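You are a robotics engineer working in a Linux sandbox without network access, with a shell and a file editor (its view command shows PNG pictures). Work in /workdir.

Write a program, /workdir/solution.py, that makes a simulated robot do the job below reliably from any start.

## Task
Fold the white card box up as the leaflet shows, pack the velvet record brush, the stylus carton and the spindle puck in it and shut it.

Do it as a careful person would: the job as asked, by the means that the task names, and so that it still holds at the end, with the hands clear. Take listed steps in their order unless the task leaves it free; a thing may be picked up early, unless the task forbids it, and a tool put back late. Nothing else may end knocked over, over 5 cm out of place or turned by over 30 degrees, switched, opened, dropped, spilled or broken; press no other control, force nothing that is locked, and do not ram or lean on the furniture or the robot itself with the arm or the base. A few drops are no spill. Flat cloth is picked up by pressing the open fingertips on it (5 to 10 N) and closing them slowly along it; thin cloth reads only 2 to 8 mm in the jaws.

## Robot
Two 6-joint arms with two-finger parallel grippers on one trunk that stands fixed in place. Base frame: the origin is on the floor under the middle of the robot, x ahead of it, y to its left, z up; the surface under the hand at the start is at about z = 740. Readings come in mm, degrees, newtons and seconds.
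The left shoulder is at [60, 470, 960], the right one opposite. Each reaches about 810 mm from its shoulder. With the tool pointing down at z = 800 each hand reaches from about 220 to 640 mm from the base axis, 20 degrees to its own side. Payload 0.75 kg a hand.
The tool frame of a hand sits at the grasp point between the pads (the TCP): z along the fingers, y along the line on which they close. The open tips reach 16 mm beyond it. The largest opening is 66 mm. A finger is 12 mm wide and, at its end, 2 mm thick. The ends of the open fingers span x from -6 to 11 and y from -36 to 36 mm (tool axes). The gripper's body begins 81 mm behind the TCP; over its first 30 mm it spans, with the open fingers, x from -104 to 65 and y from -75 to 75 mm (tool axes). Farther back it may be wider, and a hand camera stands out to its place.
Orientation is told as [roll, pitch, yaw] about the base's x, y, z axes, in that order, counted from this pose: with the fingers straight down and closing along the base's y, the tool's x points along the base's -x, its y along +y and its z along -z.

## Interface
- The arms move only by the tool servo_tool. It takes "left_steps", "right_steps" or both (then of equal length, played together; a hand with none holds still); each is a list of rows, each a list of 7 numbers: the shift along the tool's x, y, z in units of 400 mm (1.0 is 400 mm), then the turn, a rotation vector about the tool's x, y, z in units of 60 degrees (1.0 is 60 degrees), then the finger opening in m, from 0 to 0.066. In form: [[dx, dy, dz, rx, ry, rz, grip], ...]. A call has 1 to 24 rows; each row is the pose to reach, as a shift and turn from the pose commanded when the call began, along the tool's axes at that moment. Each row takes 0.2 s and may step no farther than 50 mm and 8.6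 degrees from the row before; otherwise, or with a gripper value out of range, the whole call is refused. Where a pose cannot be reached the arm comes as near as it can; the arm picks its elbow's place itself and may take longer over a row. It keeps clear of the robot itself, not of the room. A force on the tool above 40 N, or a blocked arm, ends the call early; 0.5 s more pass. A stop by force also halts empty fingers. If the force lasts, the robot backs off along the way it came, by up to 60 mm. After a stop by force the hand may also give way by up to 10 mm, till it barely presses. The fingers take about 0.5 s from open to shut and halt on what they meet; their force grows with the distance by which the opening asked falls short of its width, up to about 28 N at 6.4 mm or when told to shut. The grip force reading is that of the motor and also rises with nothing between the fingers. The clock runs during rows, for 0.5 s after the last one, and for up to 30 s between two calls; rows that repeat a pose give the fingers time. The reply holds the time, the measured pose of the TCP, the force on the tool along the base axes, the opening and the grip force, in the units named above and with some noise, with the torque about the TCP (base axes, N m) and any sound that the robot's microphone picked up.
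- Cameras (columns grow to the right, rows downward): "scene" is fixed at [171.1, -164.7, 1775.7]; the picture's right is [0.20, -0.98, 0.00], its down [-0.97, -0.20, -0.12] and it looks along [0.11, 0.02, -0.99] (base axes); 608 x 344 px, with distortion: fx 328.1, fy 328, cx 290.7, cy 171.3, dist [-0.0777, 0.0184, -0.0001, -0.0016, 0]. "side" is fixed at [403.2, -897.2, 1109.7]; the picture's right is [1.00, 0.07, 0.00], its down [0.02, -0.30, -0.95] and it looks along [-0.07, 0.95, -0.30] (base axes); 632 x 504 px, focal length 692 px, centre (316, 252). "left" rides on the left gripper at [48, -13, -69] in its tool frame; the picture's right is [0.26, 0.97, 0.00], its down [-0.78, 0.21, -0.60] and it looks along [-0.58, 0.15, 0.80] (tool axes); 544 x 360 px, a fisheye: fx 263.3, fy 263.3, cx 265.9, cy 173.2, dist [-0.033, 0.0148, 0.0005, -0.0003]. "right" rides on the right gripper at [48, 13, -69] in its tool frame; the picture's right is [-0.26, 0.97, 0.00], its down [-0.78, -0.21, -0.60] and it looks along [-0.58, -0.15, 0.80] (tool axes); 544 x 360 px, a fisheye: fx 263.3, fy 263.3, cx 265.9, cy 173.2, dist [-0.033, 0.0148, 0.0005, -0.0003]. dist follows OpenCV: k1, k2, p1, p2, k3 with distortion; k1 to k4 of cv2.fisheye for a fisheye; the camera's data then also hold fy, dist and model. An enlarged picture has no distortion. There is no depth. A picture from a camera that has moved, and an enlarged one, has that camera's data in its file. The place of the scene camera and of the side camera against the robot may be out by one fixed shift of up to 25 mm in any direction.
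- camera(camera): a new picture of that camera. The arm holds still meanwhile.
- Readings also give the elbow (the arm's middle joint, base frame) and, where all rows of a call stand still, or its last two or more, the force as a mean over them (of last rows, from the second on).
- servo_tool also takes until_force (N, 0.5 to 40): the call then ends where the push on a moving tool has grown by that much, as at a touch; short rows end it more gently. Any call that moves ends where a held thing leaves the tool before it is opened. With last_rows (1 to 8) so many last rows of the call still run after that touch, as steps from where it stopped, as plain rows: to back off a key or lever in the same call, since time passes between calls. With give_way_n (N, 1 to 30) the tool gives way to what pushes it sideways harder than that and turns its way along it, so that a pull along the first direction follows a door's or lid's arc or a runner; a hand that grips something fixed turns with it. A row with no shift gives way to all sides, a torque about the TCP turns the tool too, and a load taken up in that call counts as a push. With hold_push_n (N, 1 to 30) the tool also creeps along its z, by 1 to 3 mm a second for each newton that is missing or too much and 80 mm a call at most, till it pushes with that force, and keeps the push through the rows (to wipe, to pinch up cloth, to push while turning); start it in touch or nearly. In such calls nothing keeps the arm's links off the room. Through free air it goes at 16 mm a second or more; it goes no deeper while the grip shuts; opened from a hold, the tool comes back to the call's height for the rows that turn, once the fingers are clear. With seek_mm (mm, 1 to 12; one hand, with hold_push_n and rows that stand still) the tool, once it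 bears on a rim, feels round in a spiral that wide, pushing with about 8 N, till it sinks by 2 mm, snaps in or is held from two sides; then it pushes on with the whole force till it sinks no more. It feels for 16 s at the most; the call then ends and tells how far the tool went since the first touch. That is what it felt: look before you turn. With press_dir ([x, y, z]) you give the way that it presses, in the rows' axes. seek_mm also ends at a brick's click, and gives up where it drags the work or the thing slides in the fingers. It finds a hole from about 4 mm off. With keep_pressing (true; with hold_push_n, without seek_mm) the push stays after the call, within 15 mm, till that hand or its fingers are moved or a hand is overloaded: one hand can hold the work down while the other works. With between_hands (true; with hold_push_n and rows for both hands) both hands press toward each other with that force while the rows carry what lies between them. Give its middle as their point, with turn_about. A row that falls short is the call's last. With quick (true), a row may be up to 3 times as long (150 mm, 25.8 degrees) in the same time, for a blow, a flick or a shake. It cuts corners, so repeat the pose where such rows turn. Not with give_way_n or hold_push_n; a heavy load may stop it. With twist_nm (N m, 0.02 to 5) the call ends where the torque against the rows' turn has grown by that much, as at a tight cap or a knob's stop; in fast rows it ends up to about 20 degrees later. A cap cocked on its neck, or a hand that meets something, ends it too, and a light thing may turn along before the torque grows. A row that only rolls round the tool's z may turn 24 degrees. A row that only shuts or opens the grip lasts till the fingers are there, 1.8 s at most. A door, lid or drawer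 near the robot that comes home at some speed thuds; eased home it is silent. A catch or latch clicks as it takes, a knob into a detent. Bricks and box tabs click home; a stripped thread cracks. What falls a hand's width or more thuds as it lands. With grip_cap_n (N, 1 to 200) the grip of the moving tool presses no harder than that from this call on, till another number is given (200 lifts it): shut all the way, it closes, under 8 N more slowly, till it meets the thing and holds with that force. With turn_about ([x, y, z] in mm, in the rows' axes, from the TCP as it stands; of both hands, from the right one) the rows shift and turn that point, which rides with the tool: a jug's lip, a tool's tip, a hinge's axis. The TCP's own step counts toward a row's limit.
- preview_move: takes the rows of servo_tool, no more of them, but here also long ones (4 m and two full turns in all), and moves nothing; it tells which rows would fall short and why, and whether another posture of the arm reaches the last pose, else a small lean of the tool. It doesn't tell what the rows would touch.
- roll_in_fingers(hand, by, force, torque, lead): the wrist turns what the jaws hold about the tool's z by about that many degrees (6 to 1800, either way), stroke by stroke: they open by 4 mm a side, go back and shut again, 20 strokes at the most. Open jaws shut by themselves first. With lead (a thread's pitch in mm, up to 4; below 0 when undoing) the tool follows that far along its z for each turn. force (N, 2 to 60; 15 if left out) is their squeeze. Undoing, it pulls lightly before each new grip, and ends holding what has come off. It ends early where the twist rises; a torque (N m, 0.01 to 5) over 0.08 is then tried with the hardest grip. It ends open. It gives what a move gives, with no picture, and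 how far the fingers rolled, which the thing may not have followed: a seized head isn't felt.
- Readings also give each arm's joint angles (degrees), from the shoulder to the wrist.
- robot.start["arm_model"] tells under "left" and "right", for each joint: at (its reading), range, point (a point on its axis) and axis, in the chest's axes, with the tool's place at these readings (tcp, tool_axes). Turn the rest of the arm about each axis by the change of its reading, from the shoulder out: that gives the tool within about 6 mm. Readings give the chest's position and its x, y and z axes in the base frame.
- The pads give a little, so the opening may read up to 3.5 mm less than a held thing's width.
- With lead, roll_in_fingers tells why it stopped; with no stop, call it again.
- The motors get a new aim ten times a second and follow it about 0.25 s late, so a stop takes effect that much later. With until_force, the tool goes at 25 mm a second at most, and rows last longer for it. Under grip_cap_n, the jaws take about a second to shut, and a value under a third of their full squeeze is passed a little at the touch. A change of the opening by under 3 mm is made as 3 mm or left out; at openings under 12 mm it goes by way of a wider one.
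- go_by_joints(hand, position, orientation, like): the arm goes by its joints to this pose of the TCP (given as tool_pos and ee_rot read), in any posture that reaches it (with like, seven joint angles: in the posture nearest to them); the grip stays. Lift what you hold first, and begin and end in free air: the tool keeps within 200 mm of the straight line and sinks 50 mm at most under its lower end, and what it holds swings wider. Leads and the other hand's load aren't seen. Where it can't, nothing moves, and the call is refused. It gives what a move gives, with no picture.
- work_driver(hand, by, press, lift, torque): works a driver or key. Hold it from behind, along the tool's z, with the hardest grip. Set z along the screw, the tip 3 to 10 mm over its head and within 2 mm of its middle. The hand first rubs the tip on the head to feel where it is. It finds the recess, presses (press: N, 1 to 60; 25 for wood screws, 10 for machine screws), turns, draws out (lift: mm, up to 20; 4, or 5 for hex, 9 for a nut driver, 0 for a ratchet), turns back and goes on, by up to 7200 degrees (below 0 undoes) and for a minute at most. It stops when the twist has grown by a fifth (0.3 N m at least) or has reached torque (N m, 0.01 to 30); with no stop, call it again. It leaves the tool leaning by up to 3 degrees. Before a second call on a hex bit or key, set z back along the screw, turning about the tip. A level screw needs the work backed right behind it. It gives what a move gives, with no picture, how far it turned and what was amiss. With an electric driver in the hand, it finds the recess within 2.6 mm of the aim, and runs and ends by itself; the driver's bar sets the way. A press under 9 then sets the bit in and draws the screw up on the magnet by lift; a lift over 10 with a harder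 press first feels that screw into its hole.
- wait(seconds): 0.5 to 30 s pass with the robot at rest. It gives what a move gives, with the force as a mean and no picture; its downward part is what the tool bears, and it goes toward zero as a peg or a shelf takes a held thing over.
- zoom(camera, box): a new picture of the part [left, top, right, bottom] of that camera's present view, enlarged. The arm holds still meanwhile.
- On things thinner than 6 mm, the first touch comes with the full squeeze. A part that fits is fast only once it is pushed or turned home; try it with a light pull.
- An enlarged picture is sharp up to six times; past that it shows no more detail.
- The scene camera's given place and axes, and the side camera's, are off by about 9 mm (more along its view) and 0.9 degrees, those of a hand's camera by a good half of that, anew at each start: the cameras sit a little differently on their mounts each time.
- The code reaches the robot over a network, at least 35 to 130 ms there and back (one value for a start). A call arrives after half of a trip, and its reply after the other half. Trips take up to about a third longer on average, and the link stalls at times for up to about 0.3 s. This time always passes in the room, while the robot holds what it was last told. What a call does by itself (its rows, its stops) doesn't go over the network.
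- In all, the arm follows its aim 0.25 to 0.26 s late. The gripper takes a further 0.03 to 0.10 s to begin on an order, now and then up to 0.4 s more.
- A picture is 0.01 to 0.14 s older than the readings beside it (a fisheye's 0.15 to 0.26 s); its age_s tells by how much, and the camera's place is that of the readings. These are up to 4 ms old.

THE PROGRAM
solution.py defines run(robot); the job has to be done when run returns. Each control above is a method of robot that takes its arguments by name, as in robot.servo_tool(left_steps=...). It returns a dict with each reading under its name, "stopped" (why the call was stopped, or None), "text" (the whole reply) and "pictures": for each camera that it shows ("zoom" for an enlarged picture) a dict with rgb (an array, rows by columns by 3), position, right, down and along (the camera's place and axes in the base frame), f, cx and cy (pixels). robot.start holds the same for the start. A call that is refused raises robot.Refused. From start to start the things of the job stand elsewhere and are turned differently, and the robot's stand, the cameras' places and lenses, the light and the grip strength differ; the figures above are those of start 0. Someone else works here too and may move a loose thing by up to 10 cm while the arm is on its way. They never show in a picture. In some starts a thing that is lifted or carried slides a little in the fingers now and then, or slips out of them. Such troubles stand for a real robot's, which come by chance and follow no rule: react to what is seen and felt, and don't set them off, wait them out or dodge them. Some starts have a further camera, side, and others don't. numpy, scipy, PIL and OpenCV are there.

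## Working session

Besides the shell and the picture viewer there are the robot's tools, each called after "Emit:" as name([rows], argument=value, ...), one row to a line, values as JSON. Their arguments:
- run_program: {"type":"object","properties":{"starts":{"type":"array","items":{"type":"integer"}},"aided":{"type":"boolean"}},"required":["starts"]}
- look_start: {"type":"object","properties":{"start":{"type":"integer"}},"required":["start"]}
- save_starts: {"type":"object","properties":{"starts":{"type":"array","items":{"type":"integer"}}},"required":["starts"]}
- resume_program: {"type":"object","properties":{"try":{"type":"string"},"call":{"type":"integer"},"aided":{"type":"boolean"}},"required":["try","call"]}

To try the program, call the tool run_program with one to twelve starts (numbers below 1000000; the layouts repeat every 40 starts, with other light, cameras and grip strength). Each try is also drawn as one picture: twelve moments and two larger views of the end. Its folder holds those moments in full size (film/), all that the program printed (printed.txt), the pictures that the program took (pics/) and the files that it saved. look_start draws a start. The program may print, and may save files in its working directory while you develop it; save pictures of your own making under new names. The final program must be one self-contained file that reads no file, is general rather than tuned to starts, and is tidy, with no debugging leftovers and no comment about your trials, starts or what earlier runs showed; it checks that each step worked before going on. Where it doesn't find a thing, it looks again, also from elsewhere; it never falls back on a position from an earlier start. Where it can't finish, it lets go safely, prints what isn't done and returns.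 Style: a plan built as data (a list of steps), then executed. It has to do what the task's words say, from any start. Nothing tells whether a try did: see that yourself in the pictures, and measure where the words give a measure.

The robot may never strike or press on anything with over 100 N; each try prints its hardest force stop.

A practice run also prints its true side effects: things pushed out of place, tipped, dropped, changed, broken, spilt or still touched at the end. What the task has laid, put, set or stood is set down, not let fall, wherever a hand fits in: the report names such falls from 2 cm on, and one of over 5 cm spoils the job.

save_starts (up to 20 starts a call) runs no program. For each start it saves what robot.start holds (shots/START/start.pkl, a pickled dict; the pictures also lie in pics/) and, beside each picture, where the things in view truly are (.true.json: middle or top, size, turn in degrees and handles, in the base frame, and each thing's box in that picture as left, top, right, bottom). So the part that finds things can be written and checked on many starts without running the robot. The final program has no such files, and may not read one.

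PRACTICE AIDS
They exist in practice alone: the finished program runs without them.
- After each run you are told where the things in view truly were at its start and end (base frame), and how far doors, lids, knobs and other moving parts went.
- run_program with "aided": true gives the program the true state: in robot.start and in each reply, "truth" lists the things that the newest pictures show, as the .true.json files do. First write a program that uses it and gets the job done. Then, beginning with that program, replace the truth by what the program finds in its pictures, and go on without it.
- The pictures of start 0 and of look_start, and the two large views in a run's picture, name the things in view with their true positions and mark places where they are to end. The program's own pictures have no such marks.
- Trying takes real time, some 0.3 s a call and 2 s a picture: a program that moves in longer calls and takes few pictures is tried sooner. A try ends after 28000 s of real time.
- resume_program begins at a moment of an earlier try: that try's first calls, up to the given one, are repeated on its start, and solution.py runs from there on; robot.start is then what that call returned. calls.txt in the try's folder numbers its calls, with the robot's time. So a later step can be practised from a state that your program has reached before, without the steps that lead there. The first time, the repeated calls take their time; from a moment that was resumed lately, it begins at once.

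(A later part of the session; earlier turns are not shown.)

```bash
cd /workdir && cat src/c_box.py src/j_lid.py
```

```text
# ---------------------------------------------------------------- the box

CARD = 3.0
WALL_TOP = 56.3                                     # height of the rolled front wall


@dataclass
class Panel:
    """A panel of the flat blank: its parent, the middle of its crease, the way it points from there."""
    parent: str
    crease: tuple
    heading: float
    outline: list

    @cached_property
    def flat(self):
        """Frame of the crease on the flat blank: x across the panel, y along the crease, z to the inside."""
        return Frame(np.array([*self.crease, CARD / 2]), Rz(self.heading))

    @cached_property
    def corners(self):
        return self.flat.local([(x, y, CARD / 2) for x, y in self.outline])

    @cached_property
    def length(self):
        return self.corners[:, 0].max()


def mirrored(outline, sx=-1, sy=1):
    return [(sx * x, sy * y) for x, y in outline][::sx * sy]


def both_halves(outline):
    return outline + mirrored(outline)


SIDE = [(86.6, -79.1), (140, -79.1), (140, 79.1), (86.6, 79.1)]
EAR = [(89.8, 78.2), (137.8, 78.2), (137.8, 119), (127.7, 138.6), (89.8, 138.6)]
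TAB = [(32, -196.5), (62.5, -196.5), (65, -193.4), (29.5, -193.4)]
WING = [(82, 141.5), (92, 143.5), (101, 150), (109, 159), (118, 173.5), (127.3, 191), (127.3, 264.3), (82, 281.4)]
PANELS = {
    "floor": Panel(None, (0, 0), 0, both_halves([(86.6, -81.6), (86.6, 81.6)])),
    "right side": Panel("floor", (86.6, 0), 0, SIDE),
    "left side": Panel("floor", (-86.6, 0), 180, mirrored(SIDE)),
    "right back ear": Panel("right side", (113.8, 78.2), 90, EAR),
    "left back ear": Panel("left side", (-113.8, 78.2), 90, mirrored(EAR)),
    "right front ear": Panel("right side", (113.8, -78.2), -90, mirrored(EAR, 1, -1)),
    "left front ear": Panel("left side", (-113.8, -78.2), -90, mirrored(EAR, -1, -1)),
    "front wall": Panel("floor", (0, -81.6), -90, both_halves([(88, -134.8), (88, -81.6)])),
    "wall top": Panel("front wall", (0, -134.8), -90, both_halves([(84.2, -141.4), (84.2, -134.8)])),
    "inner wall": Panel("wall top", (0, -141.4), -90, both_halves([(81.2, -193.4), (84, -141.4)])),
    "right tab": Panel("inner wall", (47, -193.4), -90, TAB),
    "left tab": Panel("inner wall", (-47, -193.4), -90, mirrored(TAB)),
    "back wall": Panel("floor", (0, 81.6), 90, both_halves([(87, 81.6), (87, 134.6)])),
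    "lid": Panel("back wall", (0, 134.6), 90, both_halves([(82.3, 134.6), (82.3, 288.8)])),
    "right wing": Panel("lid", (82, 228), 0, WING),
    "left wing": Panel("lid", (-82, 228), 180, mirrored(WING)),
    "flap": Panel("lid", (0, 288.8), 90, both_halves([(77.3, 288.8), (65.8, 333.4)])),
}
CREASES = [name for name, panel in PANELS.items() if panel.parent and not name.endswith("tab")]


def carried_by(*names):
    """These panels and all that hang on them."""
    found = []
    for name, panel in PANELS.items():
        if name in names or panel.parent in found:
            found.append(name)
    return found


class Solid:
    """A panel as a convex slab with white faces and dark cut edges, and points along its rims."""

    def __init__(self, name):
        panel = PANELS[name]
        creases = [other.flat for other in PANELS.values() if other.parent == name] + [panel.flat] * bool(panel.parent)
        normals, limits, white, rims = [Z, -Z], [CARD / 2] * 2, [True] * 2, []
        for a, b in zip(panel.corners, np.roll(panel.corners, -1, 0)):
            along, length = unit(b - a), np.linalg.norm(b - a)
            folded = any(abs(crease.local(panel.flat((a + b) / 2))[0]) < 1.2 for crease in creases)
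            normals.append(np.cross(along, Z))
            limits.append(normals[-1] @ a)
            white.append(folded)
            for s in np.linspace(3, length - 3, int(length / 6) * (length > 8)):
                rims += [[*(a + along * s + Z * z), *along, 0.9 if folded else 0.4] for z in (CARD / 2, -CARD / 2)]
        self.normals, self.limits, self.white, self.rims = map(np.array, (normals, limits, white, rims))

    def strike(self, origin, rays):
        """How far each ray goes before it meets the slab, and whether it meets white card there."""
        slope = rays @ self.normals.T
        far = (self.limits - self.normals @ origin) / np.where(slope == 0, 1e-12, slope)
        entry = np.where(slope < 0, far, -np.inf)
        meets = (entry.max(1) < np.where(slope >= 0, far, np.inf).min(1)) & (entry.max(1) > 0)
        return np.where(meets, entry.max(1), np.inf), self.white[entry.argmax(1)]


SOLIDS = {name: Solid(name) for name in PANELS}


class Box:
    """The box at a place (x, y, yaw) with its creases folded by the given angles."""

    def __init__(self, place=(0, 0, 0), angle=()):
        self.place = np.array(place, float)
        self.angle = {**dict.fromkeys(PANELS, 0.0), **dict(angle)}
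        self.frame = on_table(*place)
        self.panels = {}

    def folded(self, angle):
        return Box(self.place, {**self.angle, **angle})

    def moved(self, place):
        return Box(place, self.angle)

    def crease(self, name):
        """Frame of a panel's crease, with x where the panel would lie if it were not folded."""
        panel = PANELS[name]
        if not panel.parent:
            return self.frame.child(panel.flat.origin, panel.flat.axes)
        parent = PANELS[panel.parent].flat
        return self.panel(panel.parent).child(parent.local(panel.flat.origin), parent.axes.T @ panel.flat.axes)

    def panel(self, name):
        if name not in self.panels:
            self.panels[name] = self.crease(name).child(np.zeros(3), Ry(-self.angle[name]))
        return self.panels[name]

    def corners(self):
        return np.vstack([self.panel(name)(panel.corners) for name, panel in PANELS.items()])

    def rims(self):
        return np.vstack([self.panel(name)(solid.rims[::2, :3]) for name, solid in SOLIDS.items()])

    def strike(self, origin, rays):
        """How far each ray goes before it meets the box, and whether it meets white card there."""
        nearest, white = np.full(len(rays), np.inf), np.zeros(len(rays), bool)
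        for name, solid in SOLIDS.items():
            far, pale = solid.strike(self.panel(name).local(origin), rays @ self.panel(name).axes)
            white = np.where(far < nearest, pale, white)
            nearest = np.minimum(far, nearest)
        return nearest, white



# ---------------------------------------------------------------- the back wall and the lid

LID_RANGES = [{"back wall": (0, 93), "lid": (0, 99)}]
LID_OPEN, LID_DOWN = [{"back wall": (24, 60), "lid": (0, 39)}], [{"back wall": (78, 93), "lid": (66, 99)}]


def hook(box):
    """The right hand hooked over the front wall's top, where it keeps the box from sliding or tipping."""
    return Aim(box.frame(0, -76, WALL_TOP), box.frame.axes @ Rx(48) @ DOWN, 14, 1)


def unhook(job):
    axes = job.box.frame.axes
    job.let_go("right", shifts=(axes @ [0, -10, 8], axes @ [0, -55, 20]))


def lid_point(box, wall, lid, radius, x=0.0):
    """Where a finger's end lies on the lid's outside, at some radius from its crease."""
    return box.folded({"back wall": wall, "lid": lid}).panel("lid")(radius, -x, -CARD / 2) + 1.2 * box.frame.axes[:, 1]


def behind_lid(box, wall, lid, radius, lean=48, span=0.0):
    """The left hand behind the lid: under its far end as long as that lies flatter than the finger's back."""
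    face, length = 115 - lean, PANELS["lid"].length
    point = lid_point(box, wall, lid, radius)
    if wall + lid < face:
        point = lid_point(box, wall, lid, length) - (length - radius) * box.frame.axes @ [0, cosd(face), sind(face)]
    return Aim(np.maximum(point, [-np.inf, -np.inf, TABLE + 4]), box.frame.axes @ Rx(-lean) @ DOWN, span, -1)


class BackWall(Step):
    """Bend the back wall and the lid up from behind. Let go, they sink half way back and leave the box open."""

    title = "fold the back wall and the lid up"
    station = MAIN_STATION
    ranges = LID_RANGES
    RISE = [(6, 24, 129), (13, 30, 130), (22, 36, 131), (34, 42, 132), (40, 46, 132), (44, 38, 100), (44, 38, 70)]
    PUSH = [(54, 36, 71), (66, 36, 73), (80, 38, 75), (96, 40, 77)]     # back wall, lid, radius of the finger

    def poses(self, box):
        aims = [behind_lid(box, 0, 0, 154).moved(45 * Y), behind_lid(box, *self.PUSH[-1])]
        return [("left", aim) for aim in aims] + [("right", hook(box))] + Shut().poses(box)

    def done(self, job):
        return job.box.angle["back wall"] > 28

    def do(self, job):
        arms = job.arms
        job.watch("left")
        hold_down(job, "right", hook, 12, flat=False)
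        job.look("left")
        if job.box.angle["back wall"] + job.box.angle["lid"] < 9:
            self.lift_end(job)
            job.watch("left")
            job.look("left", ranges=[{"back wall": (0, 9), "lid": (0, 27)}])
        box = job.box
        back = box.frame.axes[:, 1]
        under = behind_lid(box, box.angle["back wall"], box.angle["lid"], 127)
        job.travel("left", under.moved(30 * back))
        rise = [stage for stage in self.RISE if stage[0] > box.angle["back wall"]]
        arms.move("left", under, *(behind_lid(box, *stage) for stage in rise), step=10)
        arms.move("left", *(behind_lid(box, *stage) for stage in self.PUSH), step=8, rest=10)
        arms.move("left", *(behind_lid(box, wall, lid, 79) for wall, lid in ((75, 40), (60, 33), (45, 26))), step=10)
        arms.move("left", arms["left"].aim.moved(110 * back + 10 * Z))
        unhook(job)
        job.watch(*HANDS)
        job.look(*HANDS, ranges=LID_OPEN)

    @staticmethod
    def lift_end(job):
        arms, box = job.arms, job.box
        back, under = box.frame.axes[:, 1], behind_lid(box, 0, 0, 154)
        job.travel("left", under.moved(45 * back))
        arms.settle("left")
        arms.move("left", under.moved(2 * back), step=6)
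        arms.move("left", *(behind_lid(box, 0, lid, 154) for lid in (5, 10, 20, 30, 42)), behind_lid(box, 6, 48, 154), step=8)
        arms.move("left", *(behind_lid(box, 0, lid, 154) for lid in (42, 30, 20)),
                  behind_lid(box, 0, 20, 154).moved(25 * back), step=10)


@dataclass
class Pack(Step):
    index: int
    station = MAIN_STATION

    @property
    def title(self):
        return f"pack the {make_items()[self.index].name}"

    def poses(self, box):
        return Shut().poses(box)

    def done(self, job):
        item = job.items[self.index]
        return item.place is not None and (abs(job.box.frame.local(item.outline())[:, :2]) < [82, 76]).all()

    def do(self, job):
        item = job.items[self.index]
        job.watch(*HANDS)
        job.look(*HANDS)
        box = job.box
        shifts = sorted(product(range(-12, 13, 6), repeat=2), key=np.linalg.norm)
        targets = [(*box.frame(*np.add(item.berth[:2], shift), 0)[:2], box.place[2] + item.berth[2]) for shift in shifts]
        move_item(job, item, targets, CARD)


class Shut(Step):
    """The left hand brings the lid over, the right one bends the flap in behind the front wall."""

    title = "shut the lid"
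    station = MAIN_STATION
    ranges = LID_RANGES
    TUCK = [(22, 70, 2), (22, 85, 3), (22, 100, 3.5), (21, 112, 4), (17, 110, 4), (13.5, 106, 4)]   # gape, flap, push

    @staticmethod
    def on_flap(box, gape, flap, push=0.0):
        point = box.folded({"back wall": 90, "lid": 90 - gape, "flap": flap}).panel("flap")(30, 0, -CARD / 2)
        axes = box.frame.axes
        return Aim(point - 1.2 * axes[:, 1], axes @ Rx(35) @ DOWN, finger=1,
                   push=push * axes @ [0, sind(flap - gape), -cosd(flap - gape)])

    @staticmethod
    def flush(box):
        """One finger on the front wall's top, the other on the lid."""
        return Aim(box.frame(0, -78, WALL_TOP), box.frame.axes @ DOWN, 20, -1)

    @staticmethod
    def gape(box):
        return 180 - box.angle["back wall"] - box.angle["lid"]

    def poses(self, box):
        left = [behind_lid(box, wall, lid, 48, 42, 60) for wall, lid in ((41, 28), (90, 63))]
        right = [hook(box), self.on_flap(box, 22, 55), self.flush(box), Aim(box.frame(0, 0, 70), DOWN, 30)]
        return [("left", aim) for aim in left] + [("right", aim) for aim in right]

    def done(self, job):
        return self.gape(job.box) < 5 and job.box.angle["back wall"] > 82

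    def do(self, job):
        job.watch(*HANDS)
        job.look(*HANDS)
        if self.gape(job.box) > 14:
            self.bring_over(job)
            self.tuck(job)
            job.watch(*HANDS)
            job.look(*HANDS, ranges=LID_DOWN)
        if 2.5 < self.gape(job.box) <= 14:
            job.press("right", self.flush(job.box), 10, flat=False)
            job.let_go("right")
            job.watch("right")
            job.look(*HANDS, ranges=LID_DOWN)

    @staticmethod
    def bring_over(job):
        arms = job.arms
        hold_down(job, "right", hook, 12, flat=False)
        job.look("left")
        box = job.box

        def behind(wall, lid):
            return replace(behind_lid(box, wall, lid, 48, 42, 60), point=lid_point(box, wall, lid, 48))

        touch = behind(box.angle["back wall"], box.angle["lid"])
        job.travel("left", touch.moved(box.frame.axes @ [0, 110, 10]))
        arms.move("left", touch, step=12)
        stages = [(wall, max(lid, box.angle["lid"] + 5)) for wall, lid in ((60, 28), (75, 32), (89, 40), (90, 48), (90, 55))]
        arms.move("left", *(behind(*stage) for stage in stages), step=6)
        unhook(job)
        arms.move("left", behind(90, 63), step=4)
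        job.tracker.expect("back wall", 89, 3)
        job.tracker.expect("lid", 63, 5)
        job.watch("right")
        job.look("right", ranges=[{"lid": (45, 80)}, {"flap": (35, 75)}])

    def tuck(self, job):
        arms, box = job.arms, job.box
        tip = arms["left"].now(arms["left"].aim).point
        radius, x = box.panel("lid").local(tip)[0] + 1, box.frame.local(tip)[0]
        y, z = box.frame.local(lid_point(box, 90, 69, radius))[1:]
        span = np.hypot(83.3 - y, z - 42)

        def on_lid(gape, ahead=0.0, down=2.0, play=0.0):
            """One finger on the lid, the other behind the back wall."""
            point = lid_point(box, 90, 90 - gape, radius, x)
            lean = np.degrees(np.arccos(min((83.3 + play - box.frame.local(point)[1]) / span, 1)))
            return Aim(point, box.frame.axes @ Rx(-lean) @ DOWN, span, -1, push=box.frame.axes @ [0, -ahead, -down])

        arms.move("left", on_lid(21), step=3, swing=2)
        job.look("right", ranges=[{"lid": (55, 82)}])
        box = job.box
        back = box.frame.axes[:, 1]
        touch = self.on_flap(box, self.gape(box), box.angle["flap"])
        job.travel("right", touch.moved(-25 * back + 5 * Z))
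        arms.settle("right")
        arms.move("right", touch, step=5)
        for gape, flap, push in self.TUCK:
            arms.move_both({"left": [on_lid(gape, push, 2 + 0.6 * push)], "right": [self.on_flap(box, gape, flap, push)]}, 4, rest=2)
        off = self.on_flap(box, *self.TUCK[-1][:2]).moved(-14 * back + 2 * Z)
        arms.move_both({"left": [on_lid(12, 1, 5)], "right": [off]}, 4, rest=2)
        arms.move("right", off.moved(-30 * back + 30 * Z))
        for gape, down in ((8, 6), (6, 6)):
            arms.move("left", on_lid(gape, 1, down, 1.5), step=4, swing=2)
        arms.move("left", arms["left"].aim.moved(6 * Z + 2 * back, push=np.zeros(3)), step=2)
        arms.move("left", arms["left"].aim.moved(60 * Z + 30 * back), step=10)
```

```bash
cd /workdir && cat src/f_job.py src/k_plan.py
```

```text
# ---------------------------------------------------------------- looking and moving about

HOME = {"left": Aim(np.array([330.0, 430, 990]), DOWN, WIDE), "right": Aim(np.array([330.0, -430, 990]), DOWN, WIDE)}
CAMERA = {"left": Frame(np.array([48.0, -13, -69]), unit([-0.52, 0.13, 0.85])),
          "right": Frame(np.array([48.0, 13, -69]), unit([-0.52, -0.13, 0.85]))}
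NEAR_BY, FAR_OFF, ANYWHERE = [(18, 6, 3)], [(120, 24, 8), (12, 5, 3)], [(260, 180, 12), (16, 6, 4)]


def other(hand):
    return HANDS[hand == "left"]


def fingertip(point, axes, span=0.0):
    """The fingers with their lowest corner at a point."""
    return Aim(point, axes, span, corner=float(np.clip(-axes[2, 0] * 30, -1, 1)))


def leaning(hand, point, lean):
    """A turn that leans a tool at this point back toward its shoulder."""
    return turn(np.cross(unit((point - SHOULDER[hand]) * [1, 1, 0]), Z) * lean)


def gaze(hand, target, axes, distance):
    """The aim from which the hand's camera has the target between its open fingers."""
    return Aim(target - axes @ (CAMERA[hand].origin + CAMERA[hand].axes * distance - TIP), axes, WIDE)


def lookout(hand, box):
    """Where a hand that has nothing else to do watches the box from."""
    frame = on_table(*np.clip(box.place, (330, -30, 0), (410, 110, 0)))
    if hand == "right":
        return Aim(frame(0, -270, 150), Rz(90) @ DOWN, WIDE)
    return Aim(frame(0, 310, 245), Rz(-90) @ DOWN, WIDE)


def apart(place, another):
    """By how much two places differ, at about a hand's breadth from their middle."""
    return np.linalg.norm((np.asarray(place) - another) * [1, 1, 1.5])


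class Job:
    """The robot with all that it has found out."""

    def __init__(self, robot):
        self.robot = robot
        self.arms = Arms(robot)
        self.tracker = Tracker()
        self.items = make_items()
        self.room = None
        self.calibrated = set()
        self.locked = set()             # creases that the front wall holds fast

    @property
    def box(self):
        return self.tracker.box

    def trust(self, tracker):
        self.tracker = tracker
        for hand in HANDS:
            self.arms[hand].offsets = tracker.offsets(hand)

    def shoot(self, camera):
        picture = self.robot.camera(camera=camera)["pictures"][camera]
        view = View(camera, picture, self.arms[camera].q if camera in HANDS else None)
        self.tracker.aim_view(view)
        return view

    def match(self, views, ranges, searches, windows=(7, 4, 3, 3)):
        """Fit the box to the views, after ever wider searches for its place. Returns whether it fits.

        Each of the ranges names creases that have moved, with the least and the most that their angles may be.
        """
        moved = carried_by(*(name for group in ranges for name in group))
        for search in searches:
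            trial = deepcopy(self.tracker)
            for name in CREASES:
                trial.loosen(name, 1.5 * (abs(self.box.angle[name]) > 4 and name not in self.locked))
            for reach, swing, step in search:
                trial.hunt(views, reach, swing, step, [name for name in PANELS if name not in moved])
            for group in ranges:
                trial.scan(views, group)
            panel, fits = trial.fit(views, windows)
            if fits.sum() >= 45 and fits.mean() > 0.7 and all((fits[panel == name] - 0.45).sum() > -4 for name in moved):
                self.trust(trial)
                return True
        return False

    def look(self, *hands, ranges=()):
        """Find the box, and the angles of some creases within their ranges, with the hands' cameras."""
        views = [self.shoot(hand) for hand in hands]
        if not self.match(views, ranges, [NEAR_BY, FAR_OFF]):
            raise Trouble("the box is not seen where it should be")
        return views

    def watch(self, *hands):
        for hand in hands:
            self.travel(hand, lookout(hand, self.box))

    def look_again(self, ranges=()):
        """Find the box from the lookouts, if need be after a search of the whole table."""
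        self.watch(*HANDS)
        with suppress(Trouble):
            return self.look(*HANDS, ranges=ranges)
        self.go_home()
        self.match([self.shoot("scene")], ranges, [FAR_OFF, ANYWHERE])
        self.watch(*HANDS)
        return self.look(*HANDS, ranges=ranges)

    def obstacles(self, but=None):
        """Points on the box and on the things that lie about."""
        tops = [item.outline() + Z * (item.level + item.size[2])
                for item in self.items if item is not but and item.place is not None]
        return np.vstack([self.box.rims(), *tops])

    def leeway(self, hand, hull, wrist):
        """How far a hand stays within its reach, off the robot and off the leaflet; also for many poses at once."""
        out = wrist - SHOULDER[hand]
        reach = np.minimum(REACH - np.linalg.norm(out, axis=-1), 3 * (MOST_LEAN - arm_lean(out)))
        plate = np.maximum(hull[..., 0] - PLATE_FRONT, hull[..., 2] - PLATE_TOP) - 25
        pillar = np.linalg.norm((hull - SHOULDER[hand])[..., :2], axis=-1) - 150
        return np.minimum(reach, np.min([plate, pillar, self.room.leaflet_gap(hull) - 8], axis=0).min(-1))

    def possible(self, hand, aim, spare=0.0):
        if self.leeway(hand, aim.hull, aim.wrist) < spare or aim.hull[2:, 2].min() < TABLE + 20:
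            return False
        q = self.arms[hand].solve(aim)
        return q is not None and q[4] > 12

    def travel(self, hand, aim):
        """Go up, across and down to an aim in free air, no higher than what stands in the way asks for."""
        arm = self.arms[hand]
        if arm.adrift and arm.tool(TIP)[2] > TABLE + 75:
            self.arms.anchor(hand)
        start = arm.aim.seen_as(aim)
        if np.linalg.norm(start.point - aim.point) + np.linalg.norm(turn_of(start.axes.T @ aim.axes)) < 1:
            return
        obstacles = self.obstacles() if self.room else np.zeros((0, 3))

        def clear(q):
            tool = forward(hand, q + arm.offsets)
            pose = Aim(tool(TIP), tool.axes, aim.span)
            return (pose.hull[:, 2].min() > TABLE + 30 and pose.gap(obstacles) > 10
                    and (not self.room or self.leeway(hand, pose.hull, pose.wrist) > -8))

        for height in TABLE + np.array([40, 80, 120, 160, 210, 260]):
            up, over = arm.lifted(arm.aim, height), arm.lifted(aim, height)
            across = arm.sweep(up, over)
            if all(clear(q) for q, _ in across):
                down = arm.line([aim], 25, 6, over) if np.linalg.norm(over.point - aim.point) > 1 else []
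                return self.arms.fly(hand, arm.line([up], 25, 6) + across + down)
        raise Trouble(f"the {hand} hand finds no way to {aim.point.round()}")

    def go_home(self):
        for hand in HANDS:
            self.travel(hand, HOME[hand])

    def hover(self, hand, aim, height=95.0):
        """Go high over an aim, and open the fingers so that the camera sees past them."""
        self.travel(hand, self.arms[hand].lifted(Aim(aim.tool(TIP), aim.axes, WIDE), TABLE + height))

    def approach(self, hand, aim, *watchers, height=95.0):
        """Go over an aim, and make sure that the box has stayed where it was."""
        before, start = self.box.place, self.arms[hand].tool.origin
        self.hover(hand, aim, height)
        if np.linalg.norm(self.arms[hand].tool.origin - start) > 45:
            self.look(hand, *watchers)
        if apart(before, self.box.place) > 15:
            raise Trouble("the box has been moved")

    def press(self, hand, aim, force, flat=True):
        """Come straight down on the aim and press there; flat: on card that lies on the table."""
        arms, arm = self.arms, self.arms[hand]
        self.travel(hand, aim.moved(6 * Z))
        arms.settle(hand)
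        arms.move(hand, aim, aim.moved(0, push=-force * Z), step=3)
        if abs(arm.now(aim).point[2] - aim.point[2]) > 5:
            raise Trouble(f"the {hand} hand has not come down on what it should press")
        if flat:
            self.tracker.touch(hand, arm.q, aim.offset, aim.point[2])
            self.trust(self.tracker)
        arm.adopt()

    def let_go(self, *hands, shifts=(25 * Z,)):
        """Ease the push of the hands and take them away."""
        eased = {hand: self.arms[hand].aim.moved(0, push=np.zeros(3)) for hand in hands}
        self.arms.move_both({hand: [aim, *map(aim.moved, shifts)] for hand, aim in eased.items()}, 15)
        for hand in hands:
            self.arms[hand].bias[:] = 0

    def withdraw(self, hand):
        """Whatever a hand was at: open fingers let go and rise, shut ones are drawn back first."""
        arm = self.arms[hand]
        arm.bias[:] = 0
        now = arm.now()
        if now.point[2] < TABLE + 140:
            if now.span < 3:
                aims = [arm.lifted(now.moved(-30 * now.axes[:, 2]), 0)]
            else:
                lower = now.seen_as(replace(now, finger=-np.clip(10 * now.axes[2, 1], -1, 1)))
                aims = [replace(lower, span=min(now.span + 12, WIDE))] * 3
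            with suppress(Trouble):
                self.arms.move(hand, *aims, arm.lifted(aims[-1], TABLE + 100), step=12, grip_cap_n=200)

    def recover(self):
        for hand in sorted(HANDS, key=lambda hand: -self.arms[hand].aim.push[2]):
            self.withdraw(hand)


# ---------------------------------------------------------------- steps, and the first of them

class Step:
    """A step of the plan. It is tried until done() holds, with the box where the hands can take up its poses()."""

    title = ""
    station = None      # where the box lies best for it
    ranges = ()         # the creases that it moves, with the angles at which a try that breaks off may leave them

    def poses(self, box):
        """The poses, as (hand, aim), that the step takes up round a box."""
        return []

    def done(self, job):
        raise NotImplementedError

    def do(self, job):
        raise NotImplementedError


class Survey(Step):
    title = "find the blank, the table's edges and the leaflet"

    def done(self, job):
        return job.room is not None

    def do(self, job):
        job.go_home()
        view = job.shoot("scene")
        job.tracker.expect("place", (380, 110, 0), (300, 300, 90))
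        if not job.match([view], (), [ANYWHERE], (12, 7, 4, 3, 3)):
            raise Trouble("the blank is not seen")
        job.tracker.expect("scene", 0, [16] * 3 + [0.8] * 3)
        job.tracker.loosen("place", (22, 22, 1.5))
        job.tracker.aim_view(view)
        job.room = Room(view, job.box)


@dataclass
class Calibrate(Step):
    """Learn the errors of an arm's joints and of its camera from varied views of the flat blank."""
    hand: str

    @property
    def title(self):
        return f"calibrate the {self.hand} hand"

    def done(self, job):
        return self.hand in job.calibrated

    def options(self, job):
        hand, side, leans = self.hand, 1 if self.hand == "left" else -1, (-30, 0, 30)
        for y, yaw, rx, ry, far in product(30 + side * np.array([0, 130, 260]), range(-135, 136, 45), leans, leans, (250, 330, 430)):
            aim = gaze(hand, job.box.frame(0, y, 0), turn([rx, ry, 0]) @ Rz(yaw) @ DOWN, far)
            steep = (aim.axes @ CAMERA[hand].axes)[2] < -0.6
            free = (aim.hull.min(0) > [PLATE_FRONT + 40, -np.inf, TABLE + 85]).all() and aim.point[1] * side > -150
            if steep and free and job.possible(hand, aim, 20):
                yield job.arms[hand].solve(aim) * [2, 2, 2, 1, 1, 0.4], far, aim

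    def do(self, job):
        hand, options, tried, good = self.hand, list(self.options(job)), [], 0

        def worth(option):
            posture, far, aim = option
            if not tried:
                return -abs(far - 330) - 400 * (1 + aim.axes[2, 2]) - 0.3 * np.linalg.norm(aim.point - HOME[hand].point)
            return min(np.linalg.norm(posture - old) for old in tried) - 0.2 * far

        job.go_home()
        while good < 6 and len(tried) < min(10, len(options)):
            posture, _, aim = max(options, key=worth)
            tried.append(posture)
            job.travel(hand, aim)
            windows = (36, 24, 15, 9, 5, 3, 3) if good < 3 else (12, 7, 4, 3, 3)
            good += job.match([job.shoot(hand)], (), [[], [(120, 18, 8)]], windows)
        job.go_home()
        if good < 3:
            raise Trouble(f"the {hand} hand's camera does not make out the blank")
        job.calibrated.add(hand)


# ---------------------------------------------------------------- the plan

PLAN = [
    Survey(),
    Calibrate("left"),
    Calibrate("right"),
    MakeRoom(),
    Pinch("right side", rest=86, bend=138, squeeze=158, along=45, station=SIDE_STATION),
    Pinch("left side", rest=86, bend=138, squeeze=158, flip=-1, along=-58, station=SIDE_STATION),
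    Ear("right front ear", rest=82, bend=158),
    Ear("left front ear", rest=82, bend=158),
    Ear("right back ear", rest=91, bend=167),
    Ear("left back ear", rest=91, bend=167),
    Curl("inner wall", rest=6, bend=60, flip=-1, along=-5),
    FrontWall(),
    Pinch("right wing", rest=86, bend=165, squeeze=165),
    Pinch("left wing", rest=86, bend=165, squeeze=165, flip=-1),
    Pinch("flap", rest=50, bend=103),
    BackWall(),
    Pack(0),
    Pack(1),
    Pack(2),
    Shut(),
]
TRIES = 6


def carry_out(job, step):
    """Try a step until it is seen to be done. After a try that fails, let go and find the box again."""
    for attempt in range(TRIES):
        try:
            if attempt:
                job.recover()
                if len(job.calibrated) == len(HANDS):
                    job.look_again(step.ranges)
            if not step.done(job):
                if step.station:
                    bring(job, step)
                step.do(job)
            if step.done(job):
                return True
        except (Trouble, job.robot.Refused) as trouble:
            print(f"While trying to {step.title}: {trouble}")
    return False


def run(robot):
    job = Job(robot)
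    job.recover()
    for number, step in enumerate(PLAN):
        if not carry_out(job, step):
            print("Not done: " + "; ".join(later.title for later in PLAN[number:]) + ".")
            break
    else:
        print("The box is folded, packed and shut.")
    with suppress(Trouble, robot.Refused):
        job.recover()
        job.go_home()
```

```bash
cd /workdir && cat src/i_fold.py
```

```text
# ---------------------------------------------------------------- folding with one hand

SET_SHARE = 0.63                    # how much of a further bend a crease keeps
PRESS = 20.0


def rim_in_hand(length, angle, inset, roll):
    """Where a panel's rim lies from the inner finger's end: across the jaws and up along them."""
    rim = np.array([length * cosd(angle) + inset, length * sind(angle) - CARD / 2])
    return rim @ [cosd(roll), sind(roll)], rim @ [-sind(roll), cosd(roll)]


def span_at(length, angle, inset, roll):
    """The span at which the outer finger holds a panel at this angle."""
    if angle - roll > 90:
        return (CARD / 2 * (1 + cosd(angle)) + inset * sind(angle)) / sind(angle - roll)
    across, up = rim_in_hand(length, angle, inset, roll)
    return across + CARD / 2 * sind(angle - roll) - 0.07 * max(up, 0)


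@dataclass
class Pinch(Step):
    """Fold a panel up stroke by stroke, far beyond the angle at which it is to rest.

    The inner finger holds the card down beside the crease. The outer one sticks to the panel's rim
    and takes it along while the hand rolls over the inner finger's end.
    """
    name: str
    rest: float                     # the least angle at which it is to rest
    bend: float                     # how far a stroke bends it at the most
    squeeze: float = None           # how far a last squeeze bends it, where the strokes are not enough
    flip: int = 1
    along: float = 0.0
    station: tuple = MAIN_STATION
    hand = "left"
    inset = 40.0

    @property
    def title(self):
        return f"fold the {self.name}"

    @property
    def length(self):
        return PANELS[self.name].length

    @property
    def ranges(self):
        return [{self.name: (0, 104)}] + [{ear: (-44, 8)} for ear in carried_by(self.name)[1:]]

    def angle(self, box):
        return max(box.angle[self.name], 0)

    def aim(self, crease, inset, z, roll, span, **rest):
        axes = crease.axes @ Ry(-roll) @ Rz(-90 * self.flip) @ DOWN
        return Aim(crease(-inset, self.along, z), axes, span, -self.flip, **rest)

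    def poses(self, box):
        crease = box.crease(self.name)
        stages = [(4, 1.5, -2.7, WIDE), (4, 60, 0, WIDE), (4, 1.5, 30, WIDE)] + [(44, 1.5, 45, 16)] * (self.bend > 90)
        return [(self.hand, self.aim(crease, *stage)) for stage in stages]

    def done(self, job):
        return self.angle(job.box) >= self.rest

    def do(self, job):
        hand, more = self.hand, 0.0
        for _ in range(9):
            bring(job, self)
            job.watch(other(hand))
            job.approach(hand, self.aim(job.box.crease(self.name), min(self.inset, 20), 0, 0, WIDE), other(hand))
            squeezing, last = self.squeeze and self.angle(job.box) > 68, False
            try:
                if squeezing:
                    last = self.press_over(job, min(self.squeeze + more, self.squeeze + 6))
                else:
                    last = self.stroke(job, self.bend + more) and not self.squeeze
            except Trouble as trouble:
                print(f"A stroke on the {self.name} broke off: {trouble}")
            self.come_off(job)
            job.look(*HANDS, ranges=self.ranges[:None if squeezing else 1])
            if self.done(job):
                return
            more += last * min((self.rest + 2 - self.angle(job.box)) / SET_SHARE, 8)

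    def set_on(self, job, deepest, roll):
        """Set the open hand astride the panel and press. Returns the crease as the hand has found it, and the inset."""
        angle, crease = self.angle(job.box), Box(job.box.place).crease(self.name)
        inset = min(WIDE - self.length * cosd(angle) - CARD / 2 * sind(angle) - 4.3, deepest)
        job.press(self.hand, self.aim(crease, inset, CARD / 2, roll, WIDE), PRESS)
        u, along, z = crease.local(job.arms[self.hand].aim.point)
        return crease.child((0, along - self.along, z), np.eye(3)), -u

    def come_off(self, job):
        """Open the fingers and bring them upright before they rise: rolled, even open ones hold the card's corner."""
        arm = job.arms[self.hand]
        level = self.aim(Box(job.box.place).crease(self.name), 0, 0, 0, WIDE)
        held = replace(arm.aim.seen_as(level), grip=None)
        opening = [replace(held, span=span) for span in np.arange(held.span + 6, WIDE + 7, 6).clip(0, WIDE)]
        eased, upright = replace(opening[-1], push=np.zeros(3)), replace(level, point=held.point + 7 * Z)
        job.arms.move(self.hand, *opening, eased, eased.toward(upright, 0.15).moved(3 * Z), upright, grip_cap_n=200)
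        arm.bias[:] = 0
        job.hover(self.hand, upright)

    def stroke(self, job, goal):
        """Returns whether the stroke was to reach the goal."""
        arms, hand, length, start = job.arms, self.hand, self.length, self.angle(job.box)
        first, last, cap, short = (-2.7, 30, 10, 8) if start < 8 else (0, 45, 7, 5)
        crease, inset = self.set_on(job, self.inset, first)
        push, up = crease.axes @ [-2, 0, -PRESS], rim_in_hand(length, start, inset, first)[1]
        path = []
        for roll in np.linspace(first, last, int((last - first) / 2.9) + 1):
            angle = roll + np.degrees(np.arcsin(min((up + inset * sind(roll) + CARD / 2 * cosd(roll)) / length, 0.9999)))
            span = span_at(length, angle, inset, roll)
            path.append(self.aim(crease, inset, 1.2 * sind(roll), roll, span, grip=span - short,
                                 push=push - 0.7 * cap * sind(roll) * Z))
            if angle > goal:
                break
        arms.move(hand, path[0], rest=3, grip_cap_n=cap)
        arms.move(hand, *path[1:], rest=0)
        if inset > 19 and goal > max(angle, 125) and span > span_at(length, goal - 6, inset, roll):
            spans = np.linspace(span, span_at(length, goal, inset, roll), int(span / 5) + 2)[1:]
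            arms.move(hand, *(self.aim(crease, inset, 1.2 * sind(roll), roll, s, grip=s - 4, push=push) for s in spans),
                      rest=13, grip_cap_n=16)
            angle = goal
        return angle >= goal

    def press_over(self, job, goal):
        """Lean the outer finger on the upright panel and squeeze it down."""
        arms, hand = job.arms, self.hand
        crease, inset = self.set_on(job, 44, 0)

        def rolled(span, inward=2, **rest):
            return self.aim(crease, inset, 1.2 * sind(45), 45, span, push=crease.axes @ [-inward, 0, -PRESS], **rest)

        half_way, end = (span_at(self.length, angle, inset, 45) for angle in (136, goal))
        arms.move(hand, rolled(WIDE), swing=4)
        arms.move(hand, *map(rolled, np.linspace(WIDE, half_way, 8)[1:]), rest=2)
        spans = end + 2 + (half_way - end - 2) * 0.75 ** np.arange(1, 12)
        arms.move(hand, *(rolled(span, 3, grip=end) for span in spans), grip_cap_n=20)
        arms.wait(9)
        return True


@dataclass
class Curl(Pinch):
    """Bend the front wall's far end up a little, so that a finger gets under it."""
    hand = "right"
    inset = 3.5
    ranges = [{"wall top": (0, 15), "inner wall": (0, 18)}]

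    def angle(self, box):
        return max(box.angle["wall top"] + box.angle["inner wall"], 0)


# ---------------------------------------------------------------- folding with both hands

def hold_down(job, hand, where, force=16.0, flat=True):
    """Keep the box still with a fingertip at the aim that where(box) gives."""
    job.approach(hand, where(job.box), other(hand), height=120)
    job.press(hand, where(job.box), force, flat)


@dataclass
class Ear(Step):
    """Turn an ear in while the other hand holds the card down: first swept round, then squeezed against its side."""
    name: str
    rest: float                     # the least angle at which it is to rest
    bend: float
    station = MAIN_STATION

    def __post_init__(self):
        self.title, self.ranges = f"turn the {self.name} in", [{self.name: (-44, 104)}]
        self.sx, self.sy = np.sign(PANELS[self.name].crease)
        self.hand = "left" if self.sy > 0 else "right"

    def holder(self, box):
        y, heading = (-115, 80) if self.sy > 0 else (45, -80)
        return fingertip(box.frame(0, y, CARD), box.frame.axes @ Rz(heading) @ Ry(-22) @ DOWN)

    def aim(self, box, angle, finger, radius=38.0, span=WIDE, squeezing=False):
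        """The inner (1) or the outer finger (-1) on the ear's outside; squeezing, the outer one backs the side wall."""
        x, y = 87 - radius * sind(angle) + 1.5 * cosd(angle), 78.2 + radius * cosd(angle) + 1.5 * sind(angle)
        axes = box.frame.axes @ Rx(-20 * self.sy) @ Rz(90 * self.sy) @ DOWN
        return Aim(box.frame(self.sx * x, self.sy * y, 11), axes, span - x * squeezing, finger * self.sx * self.sy, 1)

    def poses(self, box):
        aims = [self.aim(box, -53, -1, 50), self.aim(box, 95, -1), self.aim(box, 20, 1, 42), self.aim(box, 125, 1),
                self.aim(box, self.bend, 1, span=88.5, squeezing=True)]
        return [(self.hand, aim) for aim in aims] + [(other(self.hand), self.holder(box))]

    def done(self, job):
        return job.box.angle[self.name] >= self.rest

    def do(self, job):
        hand, bend = self.hand, self.bend
        job.watch(hand)
        hold_down(job, other(hand), self.holder)
        job.approach(hand, self.aim(job.box, 0, -1))
        for _ in range(5):
            start = job.box.angle[self.name]
            squeezed = start > 35
            if squeezed:
                self.squeeze(job, bend)
            else:
                self.sweep(job)
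            job.hover(hand, job.arms[hand].aim)
            job.look(hand, ranges=[{self.name: (start - 8, 104)}])
            if self.done(job):
                break
            bend = min(bend + squeezed * (self.rest + 3 - job.box.angle[self.name]) / SET_SHARE, 170)
        job.let_go(other(hand))

    def sweep(self, job):
        box, start = job.box, min(job.box.angle[self.name], 0)
        job.travel(self.hand, self.aim(box, start - 22, -1, 50))
        job.arms.move(self.hand, *(self.aim(box, angle, -1) for angle in np.linspace(start, 95, 7)), step=8)
        job.arms.move(self.hand, *(self.aim(box, angle, -1) for angle in (70, 45, 22)), step=12)

    def squeeze(self, job, bend):
        arms, hand, box, start = job.arms, self.hand, job.box, job.box.angle[self.name]

        def between(angle, side):
            return self.aim(box, angle, 1, span=side, squeezing=True)

        job.travel(hand, self.aim(box, start - 27, 1, 42))
        arms.settle(hand)
        arms.move(hand, *(self.aim(box, angle, 1) for angle in np.linspace(start, 125, 5)), step=8)
        arms.move(hand, *(between(125, side) for side in np.linspace(114, 90, 4)))
        arms.move(hand, *(between(angle, 88.5) for angle in np.linspace(125, bend, 6)[1:]), step=4, rest=10, grip_cap_n=14)
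        arms.move(hand, *(between(angle, 90) for angle in (145, 130, 115, 100)),
                  self.aim(box, 85, 1), self.aim(box, 66, 1), step=10, grip_cap_n=200)


class FrontWall(Step):
    """Raise the front wall, roll its far end over the ears and squeeze it home until the tabs click."""

    title = "roll the front wall over the ears"
    station = MAIN_STATION
    ranges = [{"front wall": (0, 93), "wall top": (0, 90)}, {"inner wall": (0, 105), "wall top": (0, 90)}]
    HOME = {"front wall": 89.5, "wall top": 80, "inner wall": 99.5,
            **dict.fromkeys(("right side", "left side", "right front ear", "left front ear"), 89.5)}
    RISE = [(30, 32, 28), (50, 40, 18), (70, 45, 8), (84, 48, 0)]       # wall, curl of its end, lean of the finger
    ROLL = [(-52, 84, 56, 50), (-46, 74, 56, 65), (-42, 64, 56, 80), (-41, 54, 56, 95),
            (-42, 44, 52, 110), (-46, 33, 42, 125), (-51, 24, 34, 140)]  # inner finger's y and z, span, curl

    @staticmethod
    def holder(box):
        return fingertip(box.frame(0, 40, CARD), box.frame.axes @ Rx(-32) @ DOWN)

    @staticmethod
    def shovel(box, wall, curl, lean):
        """The shut fingers behind the wall's curled end, 10 mm past its rim."""
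        end, face = box.folded({"front wall": wall, "wall top": 0.3 * curl, "inner wall": 0.7 * curl}).panel("inner wall"), 115 - lean
        if wall + curl < face:
            point = end(52, 0, -CARD / 2) + box.frame.axes @ [0, 10 * cosd(face) - 1.3, -10 * sind(face)]
        else:
            point = end(42, 0, -CARD / 2) - 1.3 * box.frame.axes[:, 1]
        return Aim(np.maximum(point, [-np.inf, -np.inf, TABLE + 3]), box.frame.axes @ Rx(lean) @ DOWN, finger=1)

    @staticmethod
    def astride(box, y, z, span, lean=0, finger=1, **rest):
        return Aim(box.frame(0, y, z), box.frame.axes @ Rx(lean) @ DOWN, span, finger, **rest)

    def poses(self, box):
        aims = [self.shovel(box, 0, 10, 40).moved(-25 * Y), self.astride(box, -41, 54, 56), self.astride(box, -62, 14, 21, -6)]
        return [("right", aim) for aim in aims] + [("left", self.holder(box))]

    def done(self, job):
        angle = job.box.angle
        return angle["front wall"] > 83 and angle["wall top"] + angle["inner wall"] > 168

    def do(self, job):
        job.watch("right")
        hold_down(job, "left", self.holder)
        job.look("right")
        if job.box.angle["wall top"] + job.box.angle["inner wall"] < 40:
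            self.lift(job)
            self.roll_over(job, self.ROLL)
        else:
            self.push_up(job)
            self.roll_over(job, self.ROLL[-2:])
        job.let_go("left")
        if job.arms.heard.count("click") < 2:
            raise Trouble("the tabs have not clicked home")
        for name, angle in self.HOME.items():
            job.tracker.expect(name, angle, 0.2)
        job.locked.update(self.HOME)
        job.watch(*HANDS)
        job.look(*HANDS)

    def lift(self, job):
        arms, box = job.arms, job.box
        curl = box.angle["wall top"] + box.angle["inner wall"]
        under = self.shovel(box, box.angle["front wall"], curl, 40)
        job.travel("right", under.moved(box.frame.axes @ [0, -12, 3]))
        arms.settle("right")
        rise = [(3, curl + 12, 40), (15, curl + 17, 35), *self.RISE]
        arms.move("right", under, *(self.shovel(box, *stage) for stage in rise), step=6)
        y, z = box.frame.local(arms["right"].aim.point)[1:]
        arms.move("right", *(self.astride(box, y, z, span) for span in np.linspace(0, 56, 10)[1:]))

    def push_up(self, job):
        """Raise a wall whose end is bent well over: the outer finger behind it, the inner one above that end."""
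        box, start = job.box, job.box.angle["front wall"]

        def behind(wall, lean=40, span=WIDE):
            y, z = box.frame.local(box.folded({"front wall": wall}).panel("front wall")(42, 0, -3.5))[1:]
            return self.astride(box, y, z, span, lean, -1)

        first = behind(min(start, 80)).moved(box.frame.axes @ [0, -10, 0])
        job.travel("right", first.moved(-50 * first.axes[:, 2]))
        job.arms.move("right", first, *map(behind, np.linspace(min(start, 80), 89, 5)), step=7)
        job.arms.move("right", *(behind(89, *stage) for stage in ((35, 56), (28, 51), (15, 46), (4, 45))), step=4, swing=3)

    def roll_over(self, job, stages):
        arms, box = job.arms, job.box
        arms.move("right", *(self.astride(box, y, z, span, push=box.frame.axes @ [0, 3 * cosd(curl) * (curl < 120), -3 * sind(curl)])
                             for y, z, span, curl in stages), step=4)
        arms.move("right", self.astride(box, -56, 17, 28, -2), self.astride(box, -62, 14, 21, -6), step=4)
        arms.heard = ""
        arms.move("right", self.astride(box, -83.3, 15, 17, -6, -1, grip=0), rest=3, grip_cap_n=200)
        for lean in (6, -6) * 3:
            if arms.heard.count("click") < 2:
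                arms.move("right", self.astride(box, -83.3, 15, arms["right"].opening, lean, -1, grip=0), swing=3, rest=2)
        arms.move("right", self.astride(box, -90, 15, 30, 0, -1), rest=3)
        arms.move("right", arms["right"].aim.moved(80 * Z))
```

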